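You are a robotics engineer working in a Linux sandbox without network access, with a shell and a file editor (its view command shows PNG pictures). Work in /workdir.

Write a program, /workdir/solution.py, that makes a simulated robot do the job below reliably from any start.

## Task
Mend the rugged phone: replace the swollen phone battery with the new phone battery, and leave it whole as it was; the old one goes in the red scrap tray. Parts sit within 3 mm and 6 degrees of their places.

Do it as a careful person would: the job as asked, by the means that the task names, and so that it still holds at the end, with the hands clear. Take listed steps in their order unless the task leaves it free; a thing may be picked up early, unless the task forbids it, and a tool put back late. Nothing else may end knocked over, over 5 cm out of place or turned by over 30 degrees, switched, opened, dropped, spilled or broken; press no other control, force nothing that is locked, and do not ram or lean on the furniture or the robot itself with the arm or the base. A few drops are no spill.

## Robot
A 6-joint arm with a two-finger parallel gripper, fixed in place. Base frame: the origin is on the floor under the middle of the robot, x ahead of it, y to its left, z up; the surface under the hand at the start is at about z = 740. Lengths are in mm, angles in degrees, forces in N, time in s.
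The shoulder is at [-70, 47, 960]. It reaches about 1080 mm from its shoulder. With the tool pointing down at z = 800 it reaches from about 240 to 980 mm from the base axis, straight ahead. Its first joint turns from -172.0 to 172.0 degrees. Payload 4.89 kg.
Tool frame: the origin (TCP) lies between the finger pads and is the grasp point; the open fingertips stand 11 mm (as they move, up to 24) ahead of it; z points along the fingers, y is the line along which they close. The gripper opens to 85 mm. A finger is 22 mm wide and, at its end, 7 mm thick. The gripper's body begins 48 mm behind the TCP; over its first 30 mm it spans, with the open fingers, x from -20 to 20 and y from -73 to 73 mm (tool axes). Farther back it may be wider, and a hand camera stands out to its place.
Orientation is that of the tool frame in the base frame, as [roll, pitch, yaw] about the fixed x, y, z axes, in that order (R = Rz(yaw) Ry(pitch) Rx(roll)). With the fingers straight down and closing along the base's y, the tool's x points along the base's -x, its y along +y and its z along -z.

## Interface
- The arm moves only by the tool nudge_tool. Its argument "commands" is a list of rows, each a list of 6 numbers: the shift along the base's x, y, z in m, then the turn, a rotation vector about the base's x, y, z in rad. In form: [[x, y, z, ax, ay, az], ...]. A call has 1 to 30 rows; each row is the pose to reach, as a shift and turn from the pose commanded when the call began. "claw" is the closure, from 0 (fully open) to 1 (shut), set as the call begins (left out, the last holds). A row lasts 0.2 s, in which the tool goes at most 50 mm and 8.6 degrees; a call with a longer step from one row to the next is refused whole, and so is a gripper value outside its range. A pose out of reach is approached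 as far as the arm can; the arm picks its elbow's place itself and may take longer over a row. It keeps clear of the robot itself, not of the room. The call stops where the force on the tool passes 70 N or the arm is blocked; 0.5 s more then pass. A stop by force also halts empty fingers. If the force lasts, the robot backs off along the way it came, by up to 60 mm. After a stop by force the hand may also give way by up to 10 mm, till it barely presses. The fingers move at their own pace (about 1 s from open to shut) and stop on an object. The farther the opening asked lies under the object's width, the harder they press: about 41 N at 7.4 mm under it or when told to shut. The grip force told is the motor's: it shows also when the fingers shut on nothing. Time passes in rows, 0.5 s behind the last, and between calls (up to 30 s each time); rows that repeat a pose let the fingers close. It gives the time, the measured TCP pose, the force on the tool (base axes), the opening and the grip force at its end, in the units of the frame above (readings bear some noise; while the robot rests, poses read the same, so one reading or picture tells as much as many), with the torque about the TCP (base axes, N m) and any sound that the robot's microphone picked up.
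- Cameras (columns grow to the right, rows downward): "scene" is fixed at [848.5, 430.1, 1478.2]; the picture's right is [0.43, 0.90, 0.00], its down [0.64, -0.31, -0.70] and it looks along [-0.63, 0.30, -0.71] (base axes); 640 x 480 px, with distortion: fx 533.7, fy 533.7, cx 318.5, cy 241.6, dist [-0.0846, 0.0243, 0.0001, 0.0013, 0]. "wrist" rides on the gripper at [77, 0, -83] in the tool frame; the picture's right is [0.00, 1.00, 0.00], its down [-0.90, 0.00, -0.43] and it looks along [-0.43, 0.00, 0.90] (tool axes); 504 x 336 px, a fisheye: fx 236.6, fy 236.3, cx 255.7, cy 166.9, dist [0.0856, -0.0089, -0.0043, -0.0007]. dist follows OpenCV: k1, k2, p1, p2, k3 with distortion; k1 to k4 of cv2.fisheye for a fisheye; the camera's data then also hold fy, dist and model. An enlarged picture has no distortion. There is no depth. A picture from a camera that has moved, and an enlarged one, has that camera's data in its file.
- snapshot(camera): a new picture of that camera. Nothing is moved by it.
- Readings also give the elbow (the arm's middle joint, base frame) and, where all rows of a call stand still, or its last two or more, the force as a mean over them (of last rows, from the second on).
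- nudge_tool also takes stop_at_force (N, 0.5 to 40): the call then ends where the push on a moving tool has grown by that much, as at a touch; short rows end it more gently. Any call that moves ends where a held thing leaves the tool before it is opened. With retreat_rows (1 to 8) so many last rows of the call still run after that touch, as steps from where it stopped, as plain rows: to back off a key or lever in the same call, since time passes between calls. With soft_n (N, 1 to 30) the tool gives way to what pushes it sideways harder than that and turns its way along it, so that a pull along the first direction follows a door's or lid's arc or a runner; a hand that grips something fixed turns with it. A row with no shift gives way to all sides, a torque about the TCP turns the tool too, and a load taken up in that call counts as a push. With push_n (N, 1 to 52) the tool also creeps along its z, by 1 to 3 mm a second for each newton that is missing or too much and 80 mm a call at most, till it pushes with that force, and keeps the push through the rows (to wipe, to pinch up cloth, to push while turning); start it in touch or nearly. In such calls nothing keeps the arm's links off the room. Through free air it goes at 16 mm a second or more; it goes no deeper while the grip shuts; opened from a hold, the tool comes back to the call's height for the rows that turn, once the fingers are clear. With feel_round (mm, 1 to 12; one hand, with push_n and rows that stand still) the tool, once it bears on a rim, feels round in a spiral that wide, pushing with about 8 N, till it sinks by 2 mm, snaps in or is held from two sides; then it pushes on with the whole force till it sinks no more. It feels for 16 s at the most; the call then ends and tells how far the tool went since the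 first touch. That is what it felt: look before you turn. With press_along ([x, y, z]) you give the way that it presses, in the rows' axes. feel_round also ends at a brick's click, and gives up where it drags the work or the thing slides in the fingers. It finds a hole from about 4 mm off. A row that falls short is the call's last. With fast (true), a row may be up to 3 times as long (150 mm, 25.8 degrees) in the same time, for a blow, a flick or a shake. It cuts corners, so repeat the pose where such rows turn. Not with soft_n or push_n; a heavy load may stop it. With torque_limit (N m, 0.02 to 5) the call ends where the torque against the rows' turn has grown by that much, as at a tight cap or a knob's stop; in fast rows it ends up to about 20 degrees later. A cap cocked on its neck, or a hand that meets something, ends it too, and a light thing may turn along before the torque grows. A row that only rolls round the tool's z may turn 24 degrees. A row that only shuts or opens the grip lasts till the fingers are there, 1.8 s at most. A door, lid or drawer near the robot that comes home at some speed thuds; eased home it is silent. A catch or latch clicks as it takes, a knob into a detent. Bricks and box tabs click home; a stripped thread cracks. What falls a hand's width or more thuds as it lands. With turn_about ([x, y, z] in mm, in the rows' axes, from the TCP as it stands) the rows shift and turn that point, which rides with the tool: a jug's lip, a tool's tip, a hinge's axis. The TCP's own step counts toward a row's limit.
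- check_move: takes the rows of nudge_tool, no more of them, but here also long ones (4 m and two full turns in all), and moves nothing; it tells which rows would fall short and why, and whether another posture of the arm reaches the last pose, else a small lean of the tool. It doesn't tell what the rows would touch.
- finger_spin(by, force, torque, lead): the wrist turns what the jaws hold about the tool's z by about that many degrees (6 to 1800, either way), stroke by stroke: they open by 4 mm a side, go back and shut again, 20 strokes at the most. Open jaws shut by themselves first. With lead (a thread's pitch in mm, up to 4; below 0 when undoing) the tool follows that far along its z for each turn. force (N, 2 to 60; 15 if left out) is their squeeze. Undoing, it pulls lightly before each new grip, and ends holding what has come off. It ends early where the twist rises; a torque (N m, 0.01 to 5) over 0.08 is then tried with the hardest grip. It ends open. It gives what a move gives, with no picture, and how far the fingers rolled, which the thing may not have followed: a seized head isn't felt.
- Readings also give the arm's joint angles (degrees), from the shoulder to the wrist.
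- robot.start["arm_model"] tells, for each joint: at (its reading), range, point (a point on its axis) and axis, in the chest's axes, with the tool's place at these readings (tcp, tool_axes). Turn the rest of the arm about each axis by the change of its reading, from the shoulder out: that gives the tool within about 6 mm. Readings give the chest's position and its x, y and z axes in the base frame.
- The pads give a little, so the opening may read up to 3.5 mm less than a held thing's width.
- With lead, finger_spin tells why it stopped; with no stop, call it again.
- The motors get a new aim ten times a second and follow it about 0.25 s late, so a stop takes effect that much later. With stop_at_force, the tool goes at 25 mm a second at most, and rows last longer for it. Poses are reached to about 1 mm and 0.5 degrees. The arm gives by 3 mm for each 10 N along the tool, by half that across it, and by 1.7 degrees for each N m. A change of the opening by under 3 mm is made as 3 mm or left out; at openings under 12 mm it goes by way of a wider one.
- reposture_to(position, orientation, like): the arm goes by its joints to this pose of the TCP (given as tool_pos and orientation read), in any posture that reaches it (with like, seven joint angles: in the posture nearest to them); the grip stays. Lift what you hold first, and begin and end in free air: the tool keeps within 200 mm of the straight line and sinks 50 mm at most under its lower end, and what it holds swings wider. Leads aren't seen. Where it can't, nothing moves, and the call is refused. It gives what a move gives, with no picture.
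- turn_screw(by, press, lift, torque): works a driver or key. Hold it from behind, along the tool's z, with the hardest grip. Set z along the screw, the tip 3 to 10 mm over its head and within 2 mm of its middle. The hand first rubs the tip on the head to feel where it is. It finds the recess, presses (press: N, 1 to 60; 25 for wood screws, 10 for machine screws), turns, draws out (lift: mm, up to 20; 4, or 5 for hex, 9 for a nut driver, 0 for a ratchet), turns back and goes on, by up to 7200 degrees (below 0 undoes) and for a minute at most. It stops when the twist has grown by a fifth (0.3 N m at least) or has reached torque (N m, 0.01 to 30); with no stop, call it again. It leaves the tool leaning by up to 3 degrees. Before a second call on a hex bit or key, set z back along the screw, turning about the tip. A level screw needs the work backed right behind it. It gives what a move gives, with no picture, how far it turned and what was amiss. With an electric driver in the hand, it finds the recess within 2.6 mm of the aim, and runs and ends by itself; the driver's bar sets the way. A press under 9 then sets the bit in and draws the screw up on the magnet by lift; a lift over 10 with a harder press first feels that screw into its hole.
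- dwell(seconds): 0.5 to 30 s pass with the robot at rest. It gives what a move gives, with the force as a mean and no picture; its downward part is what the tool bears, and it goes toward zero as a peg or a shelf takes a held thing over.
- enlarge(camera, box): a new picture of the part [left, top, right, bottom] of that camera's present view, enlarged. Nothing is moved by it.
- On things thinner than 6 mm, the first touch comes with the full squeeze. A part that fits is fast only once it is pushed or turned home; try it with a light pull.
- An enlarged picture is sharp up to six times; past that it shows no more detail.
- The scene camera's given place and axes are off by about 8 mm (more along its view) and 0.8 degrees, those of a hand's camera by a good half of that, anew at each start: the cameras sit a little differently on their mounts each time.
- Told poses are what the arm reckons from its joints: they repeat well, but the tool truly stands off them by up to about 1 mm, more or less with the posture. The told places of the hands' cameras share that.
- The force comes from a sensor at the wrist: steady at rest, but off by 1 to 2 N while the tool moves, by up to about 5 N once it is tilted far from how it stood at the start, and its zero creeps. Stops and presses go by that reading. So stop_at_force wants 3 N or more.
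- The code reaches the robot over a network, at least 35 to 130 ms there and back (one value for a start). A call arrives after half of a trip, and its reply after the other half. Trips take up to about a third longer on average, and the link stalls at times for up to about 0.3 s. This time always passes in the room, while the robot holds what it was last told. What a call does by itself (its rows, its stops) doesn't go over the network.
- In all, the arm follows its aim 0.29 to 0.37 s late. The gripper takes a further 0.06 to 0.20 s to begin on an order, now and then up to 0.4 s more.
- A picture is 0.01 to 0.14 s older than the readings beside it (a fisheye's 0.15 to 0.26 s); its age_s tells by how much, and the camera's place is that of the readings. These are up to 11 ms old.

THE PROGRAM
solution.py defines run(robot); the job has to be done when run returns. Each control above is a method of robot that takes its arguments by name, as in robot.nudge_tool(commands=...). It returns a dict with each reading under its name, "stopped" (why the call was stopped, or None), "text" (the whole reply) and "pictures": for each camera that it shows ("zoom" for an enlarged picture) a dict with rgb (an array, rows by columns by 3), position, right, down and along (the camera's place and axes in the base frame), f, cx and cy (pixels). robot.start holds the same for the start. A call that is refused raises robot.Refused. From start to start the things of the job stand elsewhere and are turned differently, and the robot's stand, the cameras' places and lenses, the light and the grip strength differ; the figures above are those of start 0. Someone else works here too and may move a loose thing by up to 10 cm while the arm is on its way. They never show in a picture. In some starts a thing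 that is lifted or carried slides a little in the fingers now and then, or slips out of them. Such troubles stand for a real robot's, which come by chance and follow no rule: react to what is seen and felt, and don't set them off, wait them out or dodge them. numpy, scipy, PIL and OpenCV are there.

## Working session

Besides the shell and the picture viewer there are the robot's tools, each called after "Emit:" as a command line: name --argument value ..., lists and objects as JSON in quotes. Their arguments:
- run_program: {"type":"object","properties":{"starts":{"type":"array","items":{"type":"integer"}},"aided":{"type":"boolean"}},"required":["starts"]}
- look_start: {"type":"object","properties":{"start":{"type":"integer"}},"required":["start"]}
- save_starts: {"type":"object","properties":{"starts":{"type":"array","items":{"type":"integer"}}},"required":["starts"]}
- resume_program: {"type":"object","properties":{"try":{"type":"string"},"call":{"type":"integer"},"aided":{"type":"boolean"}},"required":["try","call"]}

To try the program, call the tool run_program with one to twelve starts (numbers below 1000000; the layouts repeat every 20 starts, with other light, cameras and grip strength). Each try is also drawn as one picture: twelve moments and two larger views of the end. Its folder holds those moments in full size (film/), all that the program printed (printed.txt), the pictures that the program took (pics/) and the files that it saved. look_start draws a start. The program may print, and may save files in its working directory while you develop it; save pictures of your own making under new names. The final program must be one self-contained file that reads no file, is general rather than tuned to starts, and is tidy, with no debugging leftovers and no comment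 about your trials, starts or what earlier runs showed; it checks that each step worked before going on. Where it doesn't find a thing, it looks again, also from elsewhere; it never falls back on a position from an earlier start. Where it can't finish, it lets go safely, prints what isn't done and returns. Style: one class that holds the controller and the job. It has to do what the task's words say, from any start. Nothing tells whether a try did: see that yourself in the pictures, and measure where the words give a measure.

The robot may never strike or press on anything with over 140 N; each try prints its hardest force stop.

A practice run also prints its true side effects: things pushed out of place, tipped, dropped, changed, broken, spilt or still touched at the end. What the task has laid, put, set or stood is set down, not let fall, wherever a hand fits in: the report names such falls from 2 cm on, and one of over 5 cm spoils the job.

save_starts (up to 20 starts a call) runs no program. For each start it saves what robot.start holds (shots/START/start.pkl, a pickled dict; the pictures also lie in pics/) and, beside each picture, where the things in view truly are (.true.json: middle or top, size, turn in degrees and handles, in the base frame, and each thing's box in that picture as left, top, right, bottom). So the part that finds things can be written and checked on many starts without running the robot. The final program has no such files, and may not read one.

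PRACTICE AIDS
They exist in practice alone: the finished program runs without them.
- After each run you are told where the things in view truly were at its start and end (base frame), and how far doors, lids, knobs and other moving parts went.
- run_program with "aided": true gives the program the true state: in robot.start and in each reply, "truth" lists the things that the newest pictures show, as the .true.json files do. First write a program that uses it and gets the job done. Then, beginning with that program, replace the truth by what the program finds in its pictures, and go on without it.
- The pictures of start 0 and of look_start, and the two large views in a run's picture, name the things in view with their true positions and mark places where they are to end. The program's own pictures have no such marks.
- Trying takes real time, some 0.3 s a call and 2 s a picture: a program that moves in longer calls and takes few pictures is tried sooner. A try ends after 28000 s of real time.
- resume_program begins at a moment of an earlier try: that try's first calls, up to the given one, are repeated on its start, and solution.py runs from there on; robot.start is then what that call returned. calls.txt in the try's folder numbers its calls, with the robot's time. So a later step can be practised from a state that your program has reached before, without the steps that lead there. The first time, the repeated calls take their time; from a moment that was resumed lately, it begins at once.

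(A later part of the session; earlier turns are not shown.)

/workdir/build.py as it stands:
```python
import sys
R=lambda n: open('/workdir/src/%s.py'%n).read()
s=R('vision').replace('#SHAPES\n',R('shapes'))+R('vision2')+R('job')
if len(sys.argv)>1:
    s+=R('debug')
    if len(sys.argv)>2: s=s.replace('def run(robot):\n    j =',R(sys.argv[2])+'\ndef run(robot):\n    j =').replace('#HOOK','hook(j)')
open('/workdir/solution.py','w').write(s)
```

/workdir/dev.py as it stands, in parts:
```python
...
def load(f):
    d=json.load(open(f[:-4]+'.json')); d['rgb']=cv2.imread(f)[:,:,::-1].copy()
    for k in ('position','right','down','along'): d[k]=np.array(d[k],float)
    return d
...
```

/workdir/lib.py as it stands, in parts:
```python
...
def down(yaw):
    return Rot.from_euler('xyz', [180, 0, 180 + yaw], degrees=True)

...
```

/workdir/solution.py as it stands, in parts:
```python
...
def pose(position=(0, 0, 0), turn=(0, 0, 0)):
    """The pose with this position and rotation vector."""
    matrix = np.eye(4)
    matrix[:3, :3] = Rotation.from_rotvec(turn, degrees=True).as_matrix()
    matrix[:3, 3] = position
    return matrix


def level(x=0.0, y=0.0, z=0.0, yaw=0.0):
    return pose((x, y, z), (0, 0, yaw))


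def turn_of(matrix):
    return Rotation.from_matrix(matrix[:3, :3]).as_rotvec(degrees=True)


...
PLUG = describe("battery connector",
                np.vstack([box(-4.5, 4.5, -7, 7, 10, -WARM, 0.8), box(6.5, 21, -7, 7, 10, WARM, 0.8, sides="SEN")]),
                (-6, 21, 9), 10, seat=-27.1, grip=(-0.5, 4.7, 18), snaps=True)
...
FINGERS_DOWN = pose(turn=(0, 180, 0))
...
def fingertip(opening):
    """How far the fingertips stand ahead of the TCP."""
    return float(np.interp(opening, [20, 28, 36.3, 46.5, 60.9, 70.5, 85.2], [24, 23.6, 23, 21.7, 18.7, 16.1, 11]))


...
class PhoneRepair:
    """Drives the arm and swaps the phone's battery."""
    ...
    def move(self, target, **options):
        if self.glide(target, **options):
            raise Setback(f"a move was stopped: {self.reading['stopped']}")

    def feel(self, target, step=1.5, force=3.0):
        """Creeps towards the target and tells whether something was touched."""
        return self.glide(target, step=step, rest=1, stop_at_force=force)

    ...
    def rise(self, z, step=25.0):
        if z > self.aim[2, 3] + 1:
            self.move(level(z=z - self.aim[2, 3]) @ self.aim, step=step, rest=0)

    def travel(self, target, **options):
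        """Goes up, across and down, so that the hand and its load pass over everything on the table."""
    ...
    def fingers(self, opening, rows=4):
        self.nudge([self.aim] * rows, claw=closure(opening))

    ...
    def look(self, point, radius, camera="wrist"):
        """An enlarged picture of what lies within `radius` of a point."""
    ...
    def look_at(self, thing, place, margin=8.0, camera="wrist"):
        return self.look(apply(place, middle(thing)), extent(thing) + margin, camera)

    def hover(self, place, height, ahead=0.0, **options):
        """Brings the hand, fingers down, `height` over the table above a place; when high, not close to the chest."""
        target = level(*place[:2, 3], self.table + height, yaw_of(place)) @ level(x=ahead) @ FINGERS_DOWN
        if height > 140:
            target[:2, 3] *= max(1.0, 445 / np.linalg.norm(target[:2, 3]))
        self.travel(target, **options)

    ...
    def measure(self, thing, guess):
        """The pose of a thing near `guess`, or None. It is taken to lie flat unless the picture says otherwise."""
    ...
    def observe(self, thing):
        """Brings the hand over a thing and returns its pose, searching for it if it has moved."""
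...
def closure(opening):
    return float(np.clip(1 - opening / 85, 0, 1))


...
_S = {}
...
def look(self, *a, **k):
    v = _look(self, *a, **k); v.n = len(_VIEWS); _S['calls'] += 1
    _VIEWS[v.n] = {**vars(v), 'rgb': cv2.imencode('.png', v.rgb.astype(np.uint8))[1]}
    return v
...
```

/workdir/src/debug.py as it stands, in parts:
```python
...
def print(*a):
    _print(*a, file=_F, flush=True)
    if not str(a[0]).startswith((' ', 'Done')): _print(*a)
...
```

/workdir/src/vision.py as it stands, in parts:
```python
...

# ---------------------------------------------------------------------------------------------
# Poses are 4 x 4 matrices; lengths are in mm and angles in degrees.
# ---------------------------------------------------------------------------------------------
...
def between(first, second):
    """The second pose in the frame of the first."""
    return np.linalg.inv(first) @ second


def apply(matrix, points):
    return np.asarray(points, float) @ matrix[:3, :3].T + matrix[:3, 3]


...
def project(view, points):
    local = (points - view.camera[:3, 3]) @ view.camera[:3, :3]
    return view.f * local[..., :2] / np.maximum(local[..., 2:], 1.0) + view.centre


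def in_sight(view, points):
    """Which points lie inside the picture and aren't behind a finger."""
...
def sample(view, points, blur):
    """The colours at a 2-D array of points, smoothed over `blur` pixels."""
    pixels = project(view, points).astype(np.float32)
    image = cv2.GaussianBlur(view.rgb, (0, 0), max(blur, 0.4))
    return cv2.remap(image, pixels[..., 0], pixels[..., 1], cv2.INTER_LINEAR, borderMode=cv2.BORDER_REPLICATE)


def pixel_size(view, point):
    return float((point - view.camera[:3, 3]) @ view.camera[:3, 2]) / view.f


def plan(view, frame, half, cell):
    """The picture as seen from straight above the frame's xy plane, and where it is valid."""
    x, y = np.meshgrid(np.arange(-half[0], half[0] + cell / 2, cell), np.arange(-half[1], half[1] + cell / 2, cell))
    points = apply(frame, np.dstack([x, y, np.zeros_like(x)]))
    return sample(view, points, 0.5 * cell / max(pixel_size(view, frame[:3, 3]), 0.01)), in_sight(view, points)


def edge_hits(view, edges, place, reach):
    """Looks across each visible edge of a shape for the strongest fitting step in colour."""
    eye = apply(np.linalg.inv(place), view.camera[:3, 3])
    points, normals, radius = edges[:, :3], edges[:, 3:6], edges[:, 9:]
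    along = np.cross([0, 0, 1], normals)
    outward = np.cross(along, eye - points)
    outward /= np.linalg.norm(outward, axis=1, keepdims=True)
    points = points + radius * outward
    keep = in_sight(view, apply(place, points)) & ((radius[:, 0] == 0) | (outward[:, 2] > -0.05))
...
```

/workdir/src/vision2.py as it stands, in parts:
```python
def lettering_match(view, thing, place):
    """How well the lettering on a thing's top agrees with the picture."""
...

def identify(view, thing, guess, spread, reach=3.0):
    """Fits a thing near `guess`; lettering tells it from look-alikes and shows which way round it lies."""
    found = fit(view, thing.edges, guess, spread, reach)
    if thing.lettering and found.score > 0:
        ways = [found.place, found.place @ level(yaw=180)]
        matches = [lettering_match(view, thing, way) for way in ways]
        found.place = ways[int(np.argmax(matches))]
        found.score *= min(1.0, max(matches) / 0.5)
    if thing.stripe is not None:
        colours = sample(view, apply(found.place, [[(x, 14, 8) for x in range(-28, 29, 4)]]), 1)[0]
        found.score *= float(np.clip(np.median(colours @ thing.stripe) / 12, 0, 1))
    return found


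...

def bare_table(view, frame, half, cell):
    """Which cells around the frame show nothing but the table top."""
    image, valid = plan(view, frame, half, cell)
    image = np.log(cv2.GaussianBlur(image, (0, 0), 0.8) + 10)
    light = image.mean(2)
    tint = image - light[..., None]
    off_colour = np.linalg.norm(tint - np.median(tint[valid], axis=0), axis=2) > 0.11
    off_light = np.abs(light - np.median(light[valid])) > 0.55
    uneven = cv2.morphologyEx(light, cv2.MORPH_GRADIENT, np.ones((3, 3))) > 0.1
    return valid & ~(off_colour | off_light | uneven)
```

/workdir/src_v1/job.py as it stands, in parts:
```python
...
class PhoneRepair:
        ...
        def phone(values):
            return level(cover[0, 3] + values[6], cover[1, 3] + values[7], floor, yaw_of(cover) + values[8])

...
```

View /workdir/v/m.png

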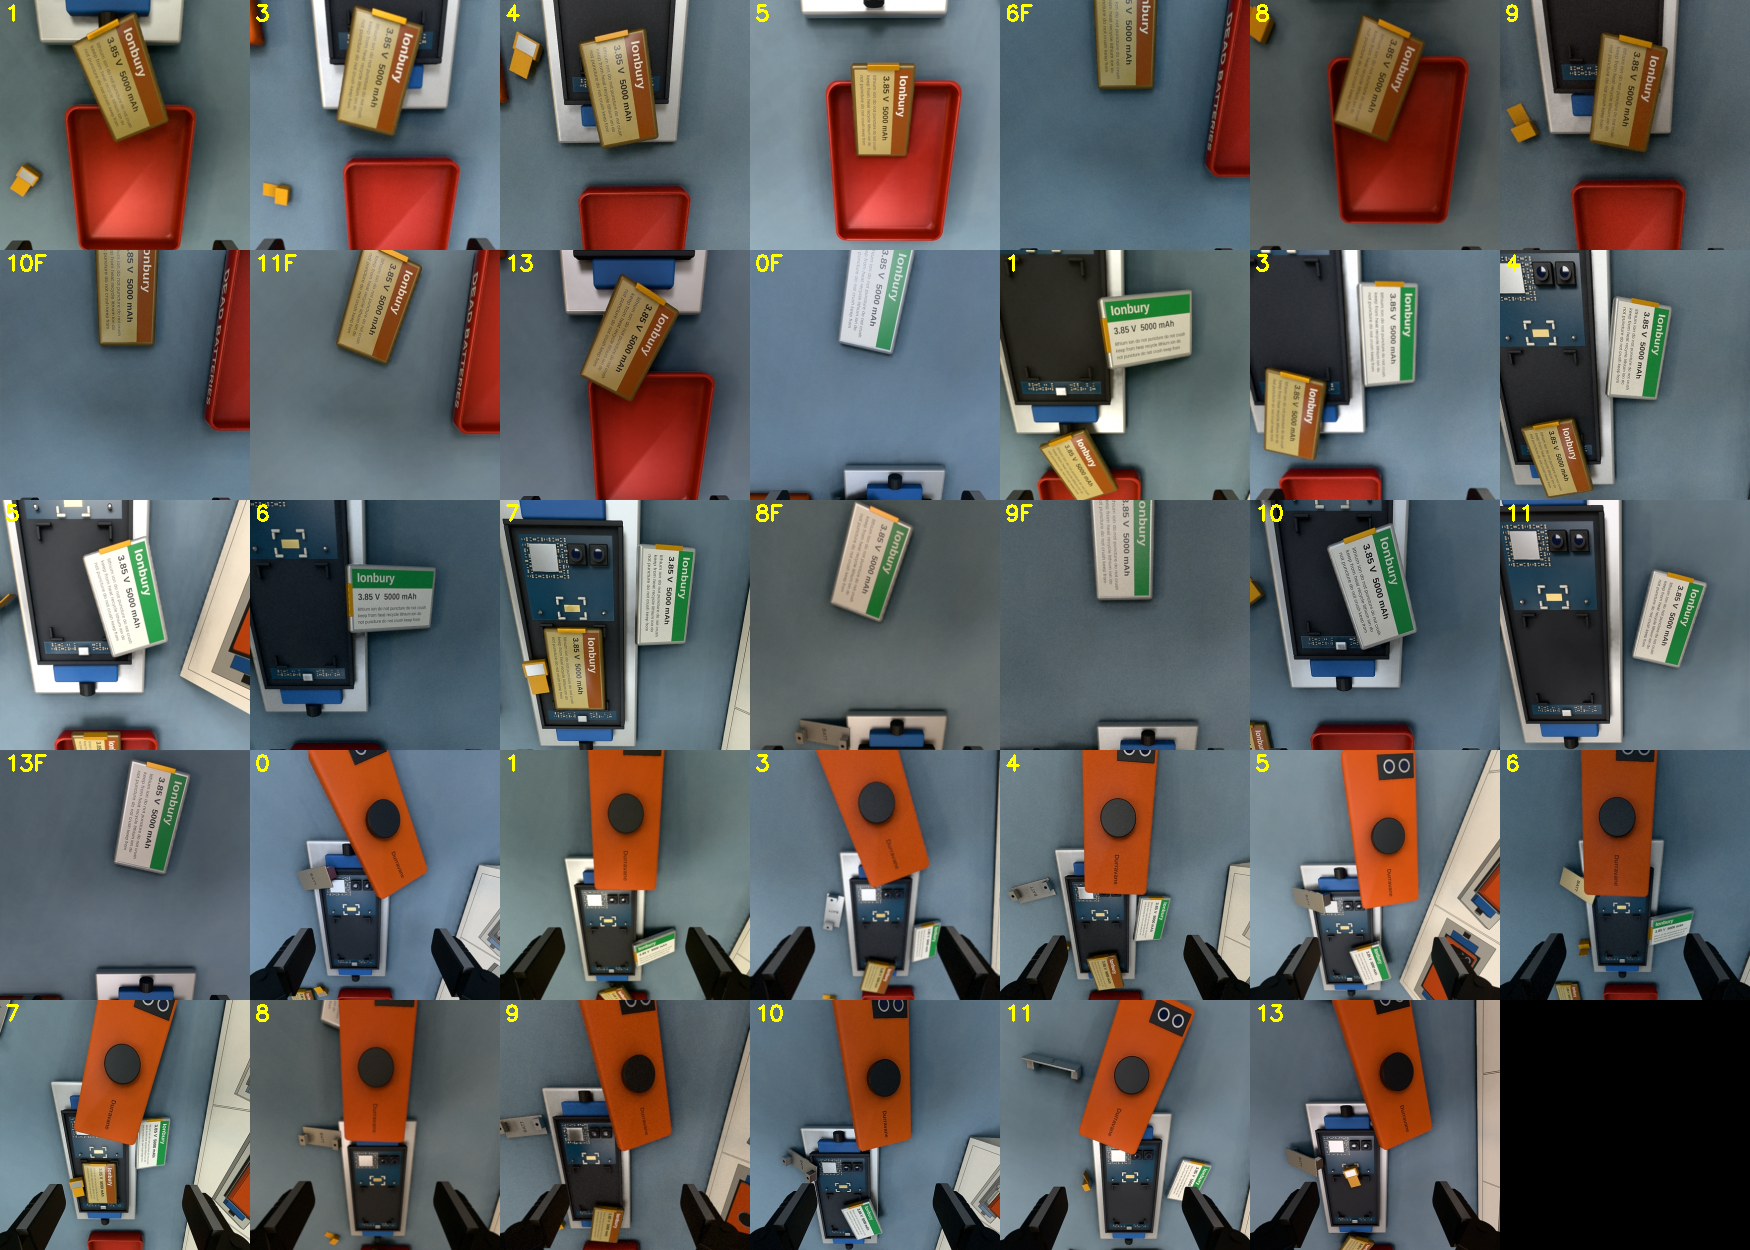

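```bash
cd /workdir; python3 build.py d; cat >> solution.py <<'E'
def run(robot):
    j = _S['job'] = PhoneRepair(robot) if 0 else None
    class R:
        Refused=robot.Refused
        def __getattr__(s,n): return getattr(robot,n)
    r=R(); st=robot.nudge_tool(commands=[[0]*6]); r.start=dict(st,pictures=robot.snapshot(camera='wrist')['pictures'])
    j = _S['job'] = PhoneRepair(r); _S['calls'] = 0
    j.mount=pose([1.17, -1.71, -5.8],[0.13, -0.54, 0.31]); j.phone=level(311.12, 594.47, 762.5,-.05); j.table=740.5; j.bench=j.phone@level(z=-22)
    def chk(T):
        rows=[[float(v) for v in [*((T[:3,3]-j.aim[:3,3])/1000),*np.radians(turn_of(T@np.linalg.inv(j.aim)))]]]
        return robot.check_move(commands=rows)
    a=chk(level(300,450,800)@FINGERS_DOWN); _print(a); _print(chk(level(150,250,950)@FINGERS_DOWN))
    ok=lambda T: chk(T)['text']==a['text'] or 'short' not in chk(T)['text']
    for ang in (30,56,80,110):
        for z in (770,820,850,880,920):
            lo,hi=200,460
            for _ in range(5):
                m=(lo+hi)/2
                if 'short by' not in chk(level(m*np.cos(np.radians(ang)),m*np.sin(np.radians(ang)),z)@FINGERS_DOWN)['text']: hi=m
                else: lo=m
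            _print(ang,z,round(hi),end=' | ')
        _print()
    for x,y in ((210,430),(360,580)):
        for lean in (55,-38):
            _print((x,y),lean,[(yaw,int('short by' not in chk(level(x,y,775,yaw)@pose(turn=(0,lean,0))@FINGERS_DOWN)['text'])) for yaw in range(-90,181,45)])
    T=j.phone@level(116.19,-97.72,-22,.47)
    j.hover(T,75,10,claw=0.0); T=j.measure(PLUG,T)
    G=T@level(7.5,0,2+fingertip(27),90)@FINGERS_DOWN
    j.travel(G@level(z=-15),claw=closure(36)); j.move(G,step=3); j.fingers(24); _print('op',j.reading['opening'],j.reading['grip_force'])
    j.move(G@level(z=-15),step=3); j.look_at(PLUG,T@level(z=15),8); j.fingers(0); _print('op',j.reading['opening'],j.reading['grip_force']); j.look_at(PLUG,T@level(z=15),8)
    j.feel(G@level(z=3)); j.fingers(36); j.rise(820); j.look_at(PLUG,T,8)
    j.move(level(300,440,800,0)@pose(turn=(0,-30,0))@FINGERS_DOWN); j.look(j.aim[:3,3]+[-40,0,50],110,'scene')
    pickle.dump((_VIEWS, _LOG), open('log.pkl', 'wb'))
E
```

```text
(no output)
```

Emit:
resume_program --try "011_start12" --call 131

```text
start 12: the program crashed; ended at 199 s after 135 calls; force stops 0; side effects: none; picture: runs/016_start12/film.png
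truly, at the start (base frame, mm): new phone battery middle [349.0, 718.0, 744.0], turned -20.0 degrees; phone back cover middle [310.0, 595.0, 776.0], turned 0.0 degrees; red scrap tray top [535.0, 610.0, 744.0], turned 0.0 degrees
truly, at the end (base frame, mm): new phone battery middle [349.0, 718.0, 744.0], turned -20.0 degrees; battery connector middle [461.0, 423.0, 745.0], turned -2.0 degrees; connector shield middle [157.0, 523.0, 746.0], turned 0.0 degrees; phone back cover middle [310.0, 463.0, 753.0], turned 0.0 degrees; swollen phone battery middle [535.0, 610.0, 748.0], turned 0.0 degrees; red scrap tray top [535.0, 610.0, 744.0], turned 0.0 degrees; scrap tray middle [535.0, 610.0, 751.0], turned 0.0 degrees; speed controller middle [735.0, 570.0, 744.0], turned 0.0 degrees; flight controller middle [735.0, 660.0, 744.0], turned 0.0 degrees; leaflet middle [309.0, 868.0, 873.0], turned 1.0 degrees; drone camera middle [735.0, 732.0, 752.0], turned 0.0 degrees; motor arm middle [856.0, 561.0, 757.0], turned -178.0 degrees; motor arm middle [856.0, 620.0, 757.0], turned 178.0 degrees; motor arm middle [856.0, 684.0, 757.0], turned -179.0 degrees
{'stopped': None, 'text': 'every row is in reach', 'every row is in reach': '', 'pictures': {}}
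{'stopped': None, 'text': "would fall short: row 1 (row 1: the arm would meet the robot's body; short by 79.0 mm and 0.0 degrees; no clear posture reaches the last pose from here; it does with the tool turned by [11.0, 11.0, 0.0] degrees about the base axes)", 'would fall short': "row 1 (row 1: the arm would meet the robot's body; short by 79.0 mm and 0.0 degrees; no clear posture reaches the last pose from here; it does with the tool turned by [11.0, 11.0, 0.0] degrees about the base axes)", 'pictures': {}}
30 770 322 | 30 820 306 | 30 850 281 | 30 880 273 | 30 920 265 | 
56 770 306 | 56 820 281 | 56 850 306 | 56 880 330 | 56 920 362 | 
80 770 281 | 80 820 265 | 80 850 298 | 80 880 322 | 80 920 346 | 
110 770 249 | 110 820 273 | 110 850 306 | 110 880 338 | 110 920 371 | 
(210, 430) 55 [(-90, 1), (-45, 1), (0, 1), (45, 1), (90, 1), (135, 1), (180, 1)]
(210, 430) -38 [(-90, 1), (-45, 1), (0, 1), (45, 1), (90, 1), (135, 1), (180, 1)]
(360, 580) 55 [(-90, 1), (-45, 1), (0, 1), (45, 1), (90, 1), (135, 1), (180, 1)]
(360, 580) -38 [(-90, 1), (-45, 1), (0, 1), (45, 1), (90, 1), (135, 1), (180, 1)]
Traceback (most recent call last):
  File "solution.py", line 928, in run
    G=T@level(7.5,0,2+fingertip(27),90)@FINGERS_DOWN
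      ~^~~~~~~~~~~~~~~~~~~~~~~~~~~~~~~~
ValueError: matmul: Input operand 0 does not have enough dimensions (has 0, gufunc core with signature (n?,k),(k,m?)->(n?,m?) requires 1)
```

```bash
cd /workdir; python3 - <<'E'
s=open('solution.py').read()
a=s.index("    a=chk(level(300"); b=s.index("    T=j.phone@level(116.19")
s=s[:a]+s[b:]
s=s.replace("j.hover(T,75,10,claw=0.0); T=j.measure(PLUG,T)","j.places[PLUG.name]=T; T=j.observe(PLUG)")
s=s.replace("    pickle.dump((_VIEWS, _LOG), open('log.pkl', 'wb'))\n","""    pickle.dump((_VIEWS, _LOG), open('log.pkl', 'wb'))
""")
s+="""    for z in (780,830,880):
        _print(z,[(yaw,chk(level(552,582,z,yaw)@pose(turn=(0,50,0))@FINGERS_DOWN)['text'][:110]) for yaw in (0,180)])
"""
open('solution.py','w').write(s)
E
```

```text
(no output)
```

Emit:
resume_program --try "011_start12" --call 131

```text
start 12: the program crashed; ended at 223 s after 26 calls; force stops 0; side effects: none; picture: runs/017_start12/film.png
truly, at the start (base frame, mm): new phone battery middle [349.0, 718.0, 744.0], turned -20.0 degrees; phone back cover middle [310.0, 595.0, 776.0], turned 0.0 degrees; red scrap tray top [535.0, 610.0, 744.0], turned 0.0 degrees
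truly, at the end (base frame, mm): new phone battery middle [349.0, 718.0, 744.0], turned -20.0 degrees; battery connector middle [462.0, 423.0, 745.0], turned -2.0 degrees; phone back cover middle [310.0, 463.0, 753.0], turned 0.0 degrees; swollen phone battery middle [535.0, 610.0, 748.0], turned 0.0 degrees; red scrap tray top [535.0, 610.0, 744.0], turned 0.0 degrees; scrap tray middle [535.0, 610.0, 751.0], turned 0.0 degrees; leaflet middle [309.0, 868.0, 873.0], turned 1.0 degrees
op 26.7 13.0
op 26.7 36.2
Traceback (most recent call last):
  File "solution.py", line 918, in run
    j.move(level(300,440,800,0)@pose(turn=(0,-30,0))@FINGERS_DOWN); j.look(j.aim[:3,3]+[-40,0,50],110,'scene')
                                                                    ~~~~~~^^^^^^^^^^^^^^^^^^^^^^^^^^^^^^^^^^^^
  File "solution.py", line 870, in look
    v = _look(self, *a, **k); v.n = len(_VIEWS); _S['calls'] += 1
  File "solution.py", line 472, in look
    lens, on_hand = self.robot.start["pictures"][camera], camera == "wrist"
                    ~~~~~~~~~~~~~~~~~~~~~~~~~~~~^^^^^^^^
KeyError: 'scene'
```

```bash
cd /workdir; python3 build.py; ls runs/017_start12/film; python3 -c "
import cv2,glob
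f=sorted(glob.glob('runs/017_start12/film/*'))
im=cv2.imread(f[-1]); print(f[-3:],im.shape); cv2.imwrite('v/m.png',im)"
```

```text
00_186s.png
01_186s.png
02_197s.png
03_197s.png
04_197s.png
05_208s.png
06_208s.png
07_222s.png
08_222s.png
09_222s.png
10_223s.png
11_223s.png
['runs/017_start12/film/09_222s.png', 'runs/017_start12/film/10_223s.png', 'runs/017_start12/film/11_223s.png'] (400, 640, 3)
```

View /workdir/runs/017_start12/film.png

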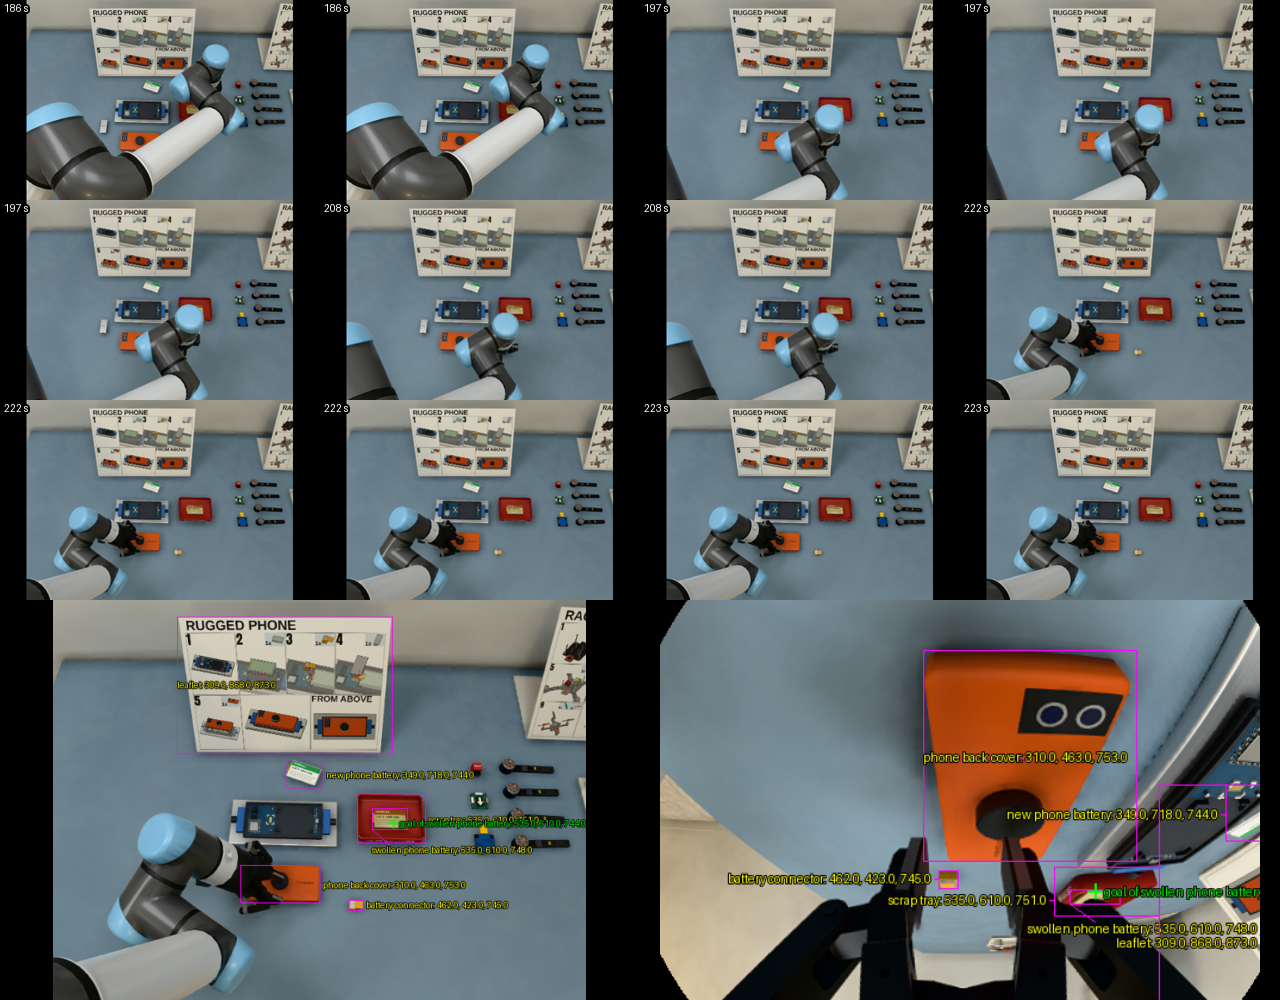

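```bash
cd /workdir; cp -r src src_v2; python3 - <<'E'
p='src/vision.py'; s=open(p).read()
a=s.index("# ---------------------------------------------------------------------------------------------\n# Shapes."); b=s.index("#SHAPES")
s=s[:a].rstrip()+'''


def unit(vectors):
    return vectors / np.maximum(np.linalg.norm(vectors, axis=-1, keepdims=True), 1e-9)


def swing(start, end):
    """The smallest turn that takes one direction into another."""
    axis = np.cross(start, end)
    return pose(turn=unit(axis) * np.degrees(np.arctan2(np.linalg.norm(axis), np.dot(start, end))))


def grid(*axes):
    return np.stack(np.meshgrid(*axes), axis=-1).reshape(-1, len(axes)).astype(float)


# ---------------------------------------------------------------------------------------------
# Shapes. A block is (x0, x1, y0, y1, z0, z1). A table of edges has one row for each edge point:
# its place, the normal of its face, the outward direction in that face, the colour in which the
# inside exceeds the outside (zero for any contrast), and a radius if it shows only as a silhouette.
# ---------------------------------------------------------------------------------------------

UP = np.array([0.0, 0.0, 1.0])
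WARM = np.array([0.707, 0.0, -0.707])
GREEN = np.array([-0.707, 0.707, 0.0])
LIGHT = np.full(3, 0.577)
ANY = np.zeros(3)


def line(start, end, z, colour, gap, radius=0.0):
    """A straight edge whose inside is on the left."""
    start, end = np.array(start, float), np.array(end, float)
    count = max(2, round(np.linalg.norm(end - start) / gap))
    dx, dy = unit(end - start)
    return np.array([[*(start + (end - start) * (i + 0.5) / count), z, *UP, dy, -dx, 0, *colour, radius]
                     for i in range(count)])


def box(x0, x1, y0, y1, z, colour, gap, radius=0.0, corner=0.5, sides="SENW"):
    ends = {"S": ((x0 + corner, y0), (x1 - corner, y0)), "E": ((x1, y0 + corner), (x1, y1 - corner)),
            "N": ((x1 - corner, y1), (x0 + corner, y1)), "W": ((x0, y1 - corner), (x0, y0 + corner))}
    return np.vstack([line(*ends[side], z, colour, gap, radius) for side in sides])


def ring(x, y, r, z, colour, count, radius=0.0):
    angles = np.linspace(0, 2 * np.pi, count, endpoint=False)
    return np.array([[x + r * c, y + r * s, z, *UP, c, s, 0, *colour, radius]
                     for c, s in zip(np.cos(angles), np.sin(angles))])


def moved(edges, frame):
    turn = frame[:3, :3].T
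    return np.column_stack([apply(frame, edges[:, :3]), edges[:, 3:6] @ turn, edges[:, 6:9] @ turn, edges[:, 9:]])


def silhouette(block, colour, gap, radius):
    """The edges of all faces of a rounded block."""
    low, high = np.array(block[::2], float), np.array(block[1::2], float)
    tables = []
    for turn in ((0, 0, 0), (180, 0, 0), (90, 0, 0), (-90, 0, 0), (0, 90, 0), (0, -90, 0)):
        frame = pose((low + high) / 2, turn)
        a, b, c = np.abs(((high - low) / 2 - radius) @ frame[:3, :3])
        tables.append(moved(box(-a, a, -b, b, c, colour, gap, radius, sides="SN" * int(a > 1) + "EW" * int(b > 1)), frame))
    return np.vstack(tables)


def shape(*tables, blocks=()):
    """Edges, and the blocks that may hide them."""
    return SimpleNamespace(edges=np.vstack(tables), blocks=blocks)


def showing(model, eye):
    """The edge points of a shape that show from `eye`, their directions as seen from there, and their colours."""
    points, faces, normals, colours, radius = np.split(model.edges, [3, 6, 9, 12], axis=1)
    along, to_eye, rounded = np.cross(faces, normals), unit(eye - points), radius[:, 0] > 0
    outward = unit(np.cross(along, to_eye))
    points = points + radius * outward
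    facing = (faces * to_eye).sum(1)
    keep = np.where(rounded, (facing > 0) & ((faces * outward).sum(1) > -0.05), facing > 0.25)
    start = points + 0.5 * np.where(rounded[:, None], outward, faces)
    for block in model.blocks:
        ends = (np.reshape(block, (3, 2)) + [0.1, -0.1] - start[..., None]) / (to_eye[..., None] + 1e-9)
        keep &= np.maximum(ends.min(2).max(1), 0) > ends.max(2).min(1)
    return points[keep], along[keep], outward[keep], colours[keep]


'''+s[b:]
a=s.index("def edge_hits(")
s=s[:a]+'''def edge_hits(view, model, place, reach):
    """Looks across each visible edge of a shape for the strongest fitting step in colour."""
    edges = showing(model, apply(np.linalg.inv(place), view.camera[:3, 3]))
    keep = in_sight(view, apply(place, edges[0]))
    if keep.sum() < 8:
        return None
    points, along, outward, colours = (column[keep] for column in edges)
    size = pixel_size(view, apply(place, points.mean(0)))
    step = max(reach / 10, 0.5 * size)
    count = max(4, round(reach / step))
    across = np.arange(-count - 3, count + 4) * step
    strip = points[:, None] + across[None, :, None] * outward[:, None]
    strip = np.concatenate([strip + shift * max(step, 1.5 * size) * along[:, None] for shift in (-1, 0, 1)])
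    profile = sample(view, apply(place, strip), 0.8 * step / size).reshape(3, len(points), -1, 3).mean(0)
    drop = profile[:, :-4] - profile[:, 4:]
    strength = np.where(colours.any(1)[:, None], np.einsum("nsc,nc->ns", drop, colours), np.linalg.norm(drop, axis=2))
    offsets = across[3:-3]
    left, middle, right = strength[:, :-2], strength[:, 1:-1], strength[:, 2:]
    peaks = middle * (middle >= left) * (middle >= right)
    best = (np.sqrt(np.maximum(peaks, 0)) * (1 - 0.4 * (offsets / offsets[-1]) ** 2)).argmax(1)
    left, middle, right, peaks = (a[np.arange(len(points)), best] for a in (left, middle, right, peaks))
    offset = offsets[best] + step * np.clip(0.5 * (left - right) / np.minimum(left - 2 * middle + right, -1e-6), -1, 1)
    tangent = project(view, apply(place, points + along)) - project(view, apply(place, points))
    return SimpleNamespace(view=view, points=points, normal=unit(tangent)[:, ::-1] * [1, -1], size=size,
                           pixels=project(view, apply(place, points + offset[:, None] * outward)),
                           weight=np.clip((peaks - 5) / 12, 0, 1), unseen=len(keep) - len(points))


def misses(sightings, place):
    """How far, in mm, a shape's edges lie from the steps that were found."""
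    return np.concatenate([((project(s.view, apply(place, s.points)) - s.pixels) * s.normal).sum(1) * s.size
                           for s in sightings])


def robust_fit(errors, weight, start, spread, scale):
    """Gauss-Newton with Cauchy weights; `spread` tells how far each parameter may be from zero."""
    values, pull = np.array(start, float), np.diag(np.asarray(spread, float) ** -2)
    for _ in range(4):
        error = errors(values)
        slope = np.column_stack([(errors(values + 0.01 * axis) - error) / 0.01 for axis in np.eye(len(values))])
        trust = weight / (1 + (error / scale) ** 2) ** 2 / (3 * scale) ** 2
        values -= np.linalg.solve(slope.T @ (slope * trust[:, None]) + pull, slope.T @ (trust * error) + pull @ values)
    return values


def fit(views, model, guess, spread, reach=3.0):
    """Fits a shape near `guess`. The score is the share of its visible edge points that the pictures confirm."""
    values = np.zeros(6)
    finest = max(0.45, 2.5 * pixel_size(views[0], guess[:3, 3]))
    for span in np.geomspace(max(reach, finest), finest, 5):
        sightings = [edge_hits(view, model, guess @ pose(values[:3], values[3:]), span) for view in views]
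        sightings = [sighting for sighting in sightings if sighting]
        if not sightings:
            return SimpleNamespace(place=guess, score=0.0, count=0, sightings=[])
        weight = np.concatenate([sighting.weight for sighting in sightings])
        values = robust_fit(lambda v: misses(sightings, guess @ pose(v[:3], v[3:])), weight, values, spread, 0.45 * span)
    place = guess @ pose(values[:3], values[3:])
    count = max(len(weight), (len(weight) + sum(sighting.unseen for sighting in sightings)) / 2)
    return SimpleNamespace(place=place, score=weight @ (np.abs(misses(sightings, place)) < 0.5 * finest) / count,
                           count=count, sightings=sightings)


def candidates(view, model, frame, half, cell, stances, count):
    """Where a shape's edges show best within `half` of a frame. Each stance is tried at all turns about the
    frame's z; its `count` best poses are returned, those that explain the most edge first."""
    outlines = []
    for stance in stances:
        points, along, _, colours = showing(model, apply(np.linalg.inv(stance), 1e3 * UP))
        points, along = apply(stance, points)[:, :2], along @ stance[:3, :3].T
        keep = np.flatnonzero(np.hypot(along[:, 0], along[:, 1]) > 0.3)
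        thin = max(1, len(keep) // 50)
        keep = keep[::thin]
        outlines.append((points[keep], np.degrees(np.arctan2(-along[keep, 0], along[keep, 1])), colours[keep], thin))
    extent = max(np.linalg.norm(outline[0], axis=1).max() for outline in outlines)
    margin, width = int(extent / cell) + 2, 2 * int(half / cell) + 1
    image, valid = plan(view, frame, [(width // 2 + margin) * cell] * 2, cell)
    image = cv2.GaussianBlur(image, (0, 0), 0.9)
    valid = cv2.erode(valid.astype(np.float32), np.ones((3, 3)))
    gx, gy = (cv2.Sobel(image, cv2.CV_32F, *order) / 4 for order in ((1, 0), (0, 1)))

    @functools.cache
    def answer(colour, sector):
        c, s = np.float32(np.cos(sector * np.pi / 8)), np.float32(np.sin(sector * np.pi / 8))
        across, along = -(c * gx + s * gy), c * gy - s * gx
        across, along = (g @ np.float32(colour) if any(colour) else np.linalg.norm(g, axis=2) for g in (across, along))
        contrast = np.maximum(across - 1.5 * np.abs(along), 0)
        return cv2.dilate(valid * contrast / (contrast + 8), np.ones((2, 2)))

    found = []
    for stance, (points, headings, colours, thin) in zip(stances, outlines):
        best, best_yaw = np.zeros((width, width), np.float32), np.zeros((width, width))
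        for yaw in np.arange(0, 360, min(10, np.degrees(2 * cell / extent))):
            shifts = np.round(points @ level(yaw=yaw)[:2, :2].T / cell).astype(int) + margin
            total = np.zeros_like(best)
            for (dx, dy), heading, colour in zip(shifts, headings, colours):
                total += answer(tuple(colour), round((heading + yaw) / 22.5) % 16)[dy:dy + width, dx:dx + width]
            best_yaw[total > best] = yaw
            best = np.maximum(best, total)
        for _ in range(count):
            row, column = np.unravel_index(best.argmax(), best.shape)
            if best[row, column] > 0.15 * len(points):
                shift = level((column - width // 2) * cell, (row - width // 2) * cell, 0, best_yaw[row, column])
                found.append((thin * (best[row, column] - 0.35 * len(points)), frame @ shift @ stance))
            cv2.circle(best, (int(column), int(row)), int(0.4 * extent / cell) + 1, 0, -1)
    return [place for _, place in sorted(found, key=lambda item: -item[0])]
'''
s="import functools\n"+s
open(p,'w').write(s)
E
cat > src/shapes.py <<'E'
# How far a fit may stray from its guess: x, y, z and the turns about them.
LYING = (5, 5, 0.15, 0.1, 0.1, 5)
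ROUGHLY = (15, 15, 10, 1, 1, 8)
ANYHOW = (10, 10, 10, 15, 15, 15)
HELD = (3, 2, 0.2, 0.2, 0.3, 4)
SLID = (0.3, 0.5, 0.7, 0.2, 1, 2)
SURE = 0.6

TABLE_GUESS = 740.0
PHONE_FLOOR = 22.0      # of the phone's inside, over the table
TRAY_FLOOR = 4.0
CARRY_HEIGHT = 41.0     # of a carried part's underside, over the table
FINGERS_DOWN = pose(turn=(0, 180, 0))


class Setback(Exception):
    """A step didn't work."""


def describe(name, blocks, marks=None, **traits):
    """A thing made of blocks, with its origin on its underside. `marks` is what shows from above when it
    lies flat and `hull` what shows from any side; `seat` is its x in the phone; `grip` the x at which it is
    taken and the fingertips' height; `holds` are the axes along which it can be pinched, each with the
    block that the pads should cover; `rests` are the directions that may point up when it is put down."""
    corners = np.vstack([grid(block[:2], block[2:4], block[4:]) for block in blocks])
    low, high = corners.min(0), corners.max(0)
    traits = {"snaps": False, "tumbles": False, "lettering": None, "tint": None, "rests": [UP], **traits}
    return SimpleNamespace(name=name, blocks=blocks, marks=marks, corners=corners, low=low, high=high, height=high[2],
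                           middle=(low + high) / 2, extent=np.hypot(*(high - low)[:2]) / 2, **traits)


def walls(x, y, thickness, top):
    return [(-x, x, y - thickness, y, 0, top), (-x, x, -y, thickness - y, 0, top),
            (x - thickness, x, -y, y, 0, top), (-x, thickness - x, -y, y, 0, top)]


def cover():
    blocks = [(-78, 78, -36, 36, 0, 16), (-17.4, 17.4, -17.4, 17.4, 16, 27)]
    marks = shape(box(-74.6, 74.6, -32.6, 32.6, 12.55, WARM, 5, radius=3.4, corner=4),
                  box(-72, -52.1, -2.9, 32.9, 16, -WARM, 2.5), ring(0, 0, 15.95, 25.6, -WARM, 36, radius=1.4))
    return describe("back cover", blocks, marks, hull=marks, seat=0, grip=(0, 17), snaps=True,
                    holds=[(1, (-5, 5, -17.4, 17.4, 18, 26)), (0, (-17.4, 17.4, -5, 5, 18, 26))])


def shield():
    blocks = [(-13, 13, -28.5, 28.5, 10.6, 12), (-10, 4, -28.4, -20.5, 0, 11.5), (-10, 4, 20.5, 28.4, 0, 11.5)]
    holes = moved(np.vstack([ring(-3, y, 2, 0, -LIGHT, 8) for y in (-24.5, 24.5)]), pose(turn=(180, 0, 0)))
    letters = [[(-7.1, -1.7), (-7.1, 1.7), (-5.2, 1.7), (-4.7, 0.9), (-5.3, 0), (-7.1, 0)],
               [(-5.3, 0), (-4.5, -0.9), (-5.1, -1.7), (-7.1, -1.7)],
               [(-3.2, -1.8), (-1.6, 1.8), (0, -1.8)], [(-2.6, -0.7), (-0.6, -0.7)],
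               [(0.5, 1.7), (7.4, 1.7)], [(2, 1.7), (2, -1.8)], [(5.9, 1.7), (5.9, -1.8)]]
    return describe("connector shield", blocks, shape(box(-12.8, 12.8, -28.3, 28.3, 12, ANY, 1.5)),
                    hull=shape(holes, *(silhouette(block, ANY, 2, 0.5) for block in blocks), blocks=blocks),
                    seat=-21, grip=(-2, 5.5), snaps=True, tumbles=True, lettering=letters,
                    holds=[(1, (-9, 4, -28.35, 28.35, 1, 12)), (0, (-13, 13, -9, 9, 7, 12))],
                    rests=[UP, unit(np.array([1, 0, 0.2]))])


def plug():
    blocks = [(-6, 6, -9, 9, 0, 10), (4, 21, -7, 7, 9.5, 10)]
    patch = box(-4.5, 4.5, -7, 7, 10, -WARM, 0.8)
    return describe("battery connector", blocks, shape(patch, box(6.5, 21, -7, 7, 10, WARM, 0.8, sides="SEN")),
                    hull=shape(patch[::2], silhouette(blocks[0], WARM, 1.2, 0.8), silhouette(blocks[1], WARM, 1.2, 0.25),
                               blocks=blocks),
                    seat=-27.1, grip=(-0.5, 4.7), snaps=True, tumbles=True, tint=(grid((-3, 0, 3, 9, 13, 17), [0], [8]), 3 * WARM / 8),
                    holds=[(1, (-5, 5, -9, 9, 1, 9)), (2, (-5, 5, -8, 8, 0, 10))], rests=[UP, np.array([1.0, 0, 0])])


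def battery(name, stripe, label_height):
    block = (-36, 36, -23, 23, 0, 9)
    marks = shape(box(-33, 33, 8, 20, label_height, stripe, 2.5), box(-33, 33, -20, 8.5, label_height, LIGHT, 1.8, sides="E"),
                  box(-36, -33.1, -10.9, 10.9, 9.1, WARM, 0.7, sides="SEN"))
    return describe(name, [block], marks, hull=shape(marks.edges, silhouette(block, ANY, 3, 3)), seat=23.2, grip=(0, 1.3),
                    tint=(grid(range(-28, 29, 4), [14], [8]), stripe),
                    holds=[(1, (-8, 8, -23, 23, 2, 5)), (0, (-36, 36, -8, 8, 2, 5))])


COVER, SHIELD, PLUG = cover(), shield(), plug()
OLD_BATTERY, NEW_BATTERY = battery("swollen battery", -GREEN, 7.1), battery("new battery", GREEN, 9.1)
TRAY = describe("scrap tray", [(-70, 70, -52, 52, 0, TRAY_FLOOR)] + walls(70, 52, 4, 22),
                shape(box(-68.5, 68.5, -50.5, 50.5, 20.5, -GREEN, 4, radius=1.5, corner=12)))
JIG = describe("phone in its jig", [(-116, 116, -52, 52, 0, 12), (-112, 112, -28, 28, 0, 23), (-78, 78, -36, 36, 0, 23)] +
               walls(78, 36, 3, 26.5))
THINGS = [COVER, SHIELD, PLUG, OLD_BATTERY, NEW_BATTERY, TRAY, JIG]


def gap_to(thing, place, points):
    """How far points are from a thing's outline as seen from above; negative inside it."""
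    local = apply(np.linalg.inv(place), points)
    return np.maximum(thing.low - local, local - thing.high)[..., :2].max(-1)


def fingertip(opening):
    """How far the fingertips stand ahead of the TCP."""
    return float(np.interp(opening, [20, 28, 36.3, 46.5, 60.9, 70.5, 85.2], [24, 23.6, 23, 21.7, 18.7, 16.1, 11]))

E
python3 - <<'E'
p='/workdir/src/vision2.py'; s=open(p).read()
a=s.index("def identify("); b=s.index("def bare_table(")
s=s[:a]+'''def tint_match(view, thing, place):
    """How well the colour that marks a thing out shows where it should."""
    if thing.tint is None:
        return 1.0
    points, colour = thing.tint
    return float(np.clip(np.median(sample(view, apply(place, points[None]), 1)[0] @ colour) / 12, 0, 1))


def identify(view, thing, guess, spread, reach=3.0):
    """Fits a thing near `guess`; lettering tells it from look-alikes and shows which way round it lies."""
    found = fit([view], thing.marks, guess, spread, reach)
    found.score *= tint_match(view, thing, found.place)
    if thing.lettering and found.score > 0:
        ways = [found.place, found.place @ level(yaw=180)]
        matches = [lettering_match(view, thing, way) for way in ways]
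        found.place = ways[int(np.argmax(matches))]
        found.score *= min(1.0, max(matches) / 0.5)
    return found


def level_fits(view, thing, frame, half):
    """The likely poses of a thing that lies about level within `half` of a frame, the best first."""
    cell, top = float(np.clip(thing.extent / 28, 0.8, 3)), np.median(thing.marks.edges[:, 2])
    places = candidates(view, thing.marks, frame @ level(z=top), half, cell, [level(z=-top)], 5)
    fits = [fit([view], thing.marks, place, ROUGHLY, 2.5 * cell) for place in places]
    return sorted((found for found in fits if found.score > 0.4), key=lambda found: -found.score)


def fallen_fits(views, thing, centre, half):
    """The poses, however turned, in which the views agree on a thing within `half` of a point, the best first."""
    def evidence(found):
        return found.count * (found.score - 0.5)

    index = np.arange(150) + 0.5
    heights, angles = 1 - index / 75, index * np.pi * (3 - np.sqrt(5))
    sides = np.column_stack([np.sqrt(1 - heights ** 2) * np.array([np.cos(angles), np.sin(angles)]).T.T[i] for i in (0, 1)] + [heights])
    stances = [swing(side, UP) @ pose(-thing.middle) for side in sides if thing.tumbles or side[2] > 0.7]
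    cell = float(np.clip(thing.extent / 24, 0.8, 3))
    fits = []
    for view in views[:2]:
        eye = view.camera[:3, 3]
        frame = pose(centre) @ swing(UP, eye - centre)
        rough = []
        for place in candidates(view, thing.hull, frame, half, cell, stances, 2)[:24]:
            middle = apply(place, thing.middle)
            place = pose(middle) @ swing(eye - centre, eye - middle) @ pose(-middle) @ place
            rough.append(fit([view], thing.hull, place, ANYHOW, 2.5 * cell))
        for guess in sorted(rough, key=evidence)[-10:]:
            found = fit(views, thing.hull, fit(views, thing.hull, guess.place, ANYHOW, 7).place, ANYHOW, 2)
            found.score *= tint_match(view, thing, found.place)
            fits.append(found)
    return sorted(fits, key=evidence, reverse=True)


def adjust(sightings, guess, height_spread):
    """The correction of the camera's mounting and the level pose of a shape that explain all its sightings."""
    def errors(values):
        for sighting in sightings:
            sighting.view.camera = sighting.view.told @ pose(values[:3], values[3:6])
        return misses(sightings, guess @ level(*values[6:]))

    values = np.zeros(10)
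    for scale in (20, 5, 1, 0.4):
        values = robust_fit(errors, np.concatenate([sighting.weight for sighting in sightings]), values,
                            (10, 10, 10, 1, 1, 1, 30, 30, height_spread, 5), scale)
    if np.median(np.abs(errors(values))) > 0.4:
        raise Setback("the views of the phone don't agree")
    return pose(values[:3], values[3:6]), guess @ level(*values[6:])


'''+s[b:]
s=s.replace("""    sides = np.column_stack([np.sqrt(1 - heights ** 2) * np.array([np.cos(angles), np.sin(angles)]).T.T[i] for i in (0, 1)] + [heights])
""","""    sides = np.column_stack([*(np.sqrt(1 - heights ** 2) * [np.cos(angles), np.sin(angles)]), heights])
""")
open(p,'w').write(s)
E
cat > vt.py <<'E'
import json, glob, sys, time, pickle, os
R_=lambda n: open('/workdir/src/%s.py'%n).read(); exec(R_('vision').replace('#SHAPES',R_('shapes'))+R_('vision2')+(R_('job') if os.environ.get('JOB') else ''))
cv2.setNumThreads(1)
np.set_printoptions(suppress=True,precision=2,linewidth=200)
def p6(T): return np.r_[T[:3,3],Rotation.from_matrix(T[:3,:3]).as_euler('xyz',degrees=True)]
def draw(v,r,W=400,crop=None):
    im=v.rgb[:,:,::-1].astype(np.uint8); o=np.zeros(2); k=W/im.shape[1]
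    if crop is not None:
        c=project(v,crop[0]); h=crop[1]/pixel_size(v,crop[0]); o=c-h; k=W/(2*h)
    im=cv2.warpAffine(im,np.array([[k,0,-o[0]*k],[0,k,-o[1]*k]]),(W,W),flags=cv2.INTER_CUBIC)
    for s in (r.sightings if r is not None else []):
        if s.view is not v: continue
        for u,w,e in zip(project(v,apply(r.place,s.points)),s.weight,misses([s],r.place)):
            cv2.circle(im,tuple(np.round((u-o)*k*16).astype(int)),18,(0,255,0) if w>.5 and abs(e)<max(.22,1.25*s.size) else (255,0,255),-1,cv2.LINE_AA,4)
    return im
def sheet(ims,n,out='/workdir/v/m.png'):
    H=max(i.shape[0] for i in ims); ims=[np.pad(i,((0,H-i.shape[0]),(0,0),(0,0))) for i in ims]
    while len(ims)%n: ims.append(ims[0]*0)
    cv2.imwrite(out,np.vstack([np.hstack(ims[i:i+n]) for i in range(0,len(ims),n)]))
def loadlog(d):
    d=d if os.path.isdir(d) else "/workdir/runs/%03d_start%s"%(int(d.split(":")[0]),d.split(":")[1])
    V,L=pickle.load(open(d+'/log.pkl','rb'))
    return {n:SimpleNamespace(**{**v,'rgb':cv2.imdecode(v['rgb'],1).astype(np.float32),'n':n}) for n,v in V.items()},L
NAMED={t.name:t for t in THINGS}
E
cat > t8.py <<'E'
from vt import *
V,L=loadlog('13:12'); P=level(311.12, 594.47, 762.5,-.05); ims=[]
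for th,T,ns in ((SHIELD,P@level(-153.67,-72.34,-22),(0,1,2)),(PLUG,P@level(116.19,-97.72,-22,.47),(4,5,6))):
    vs=[V[n] for n in ns]; r=fit(vs,th.hull,T,ANYHOW,3); print(r.score,p6(between(T,r.place)))
    ims+=[draw(v,r,600,(apply(T,th.middle),th.extent+4)) for v in vs]
sheet(ims,3)
E
python3 t8.py; nproc
```

```text
0.611434711815831 [ 0.02  0.37  0.35 -0.86  0.02 -0.11]
0.8493975903614458 [ 0.37 -0.09  0.04  0.41 -0.61  0.1 ]
2
```

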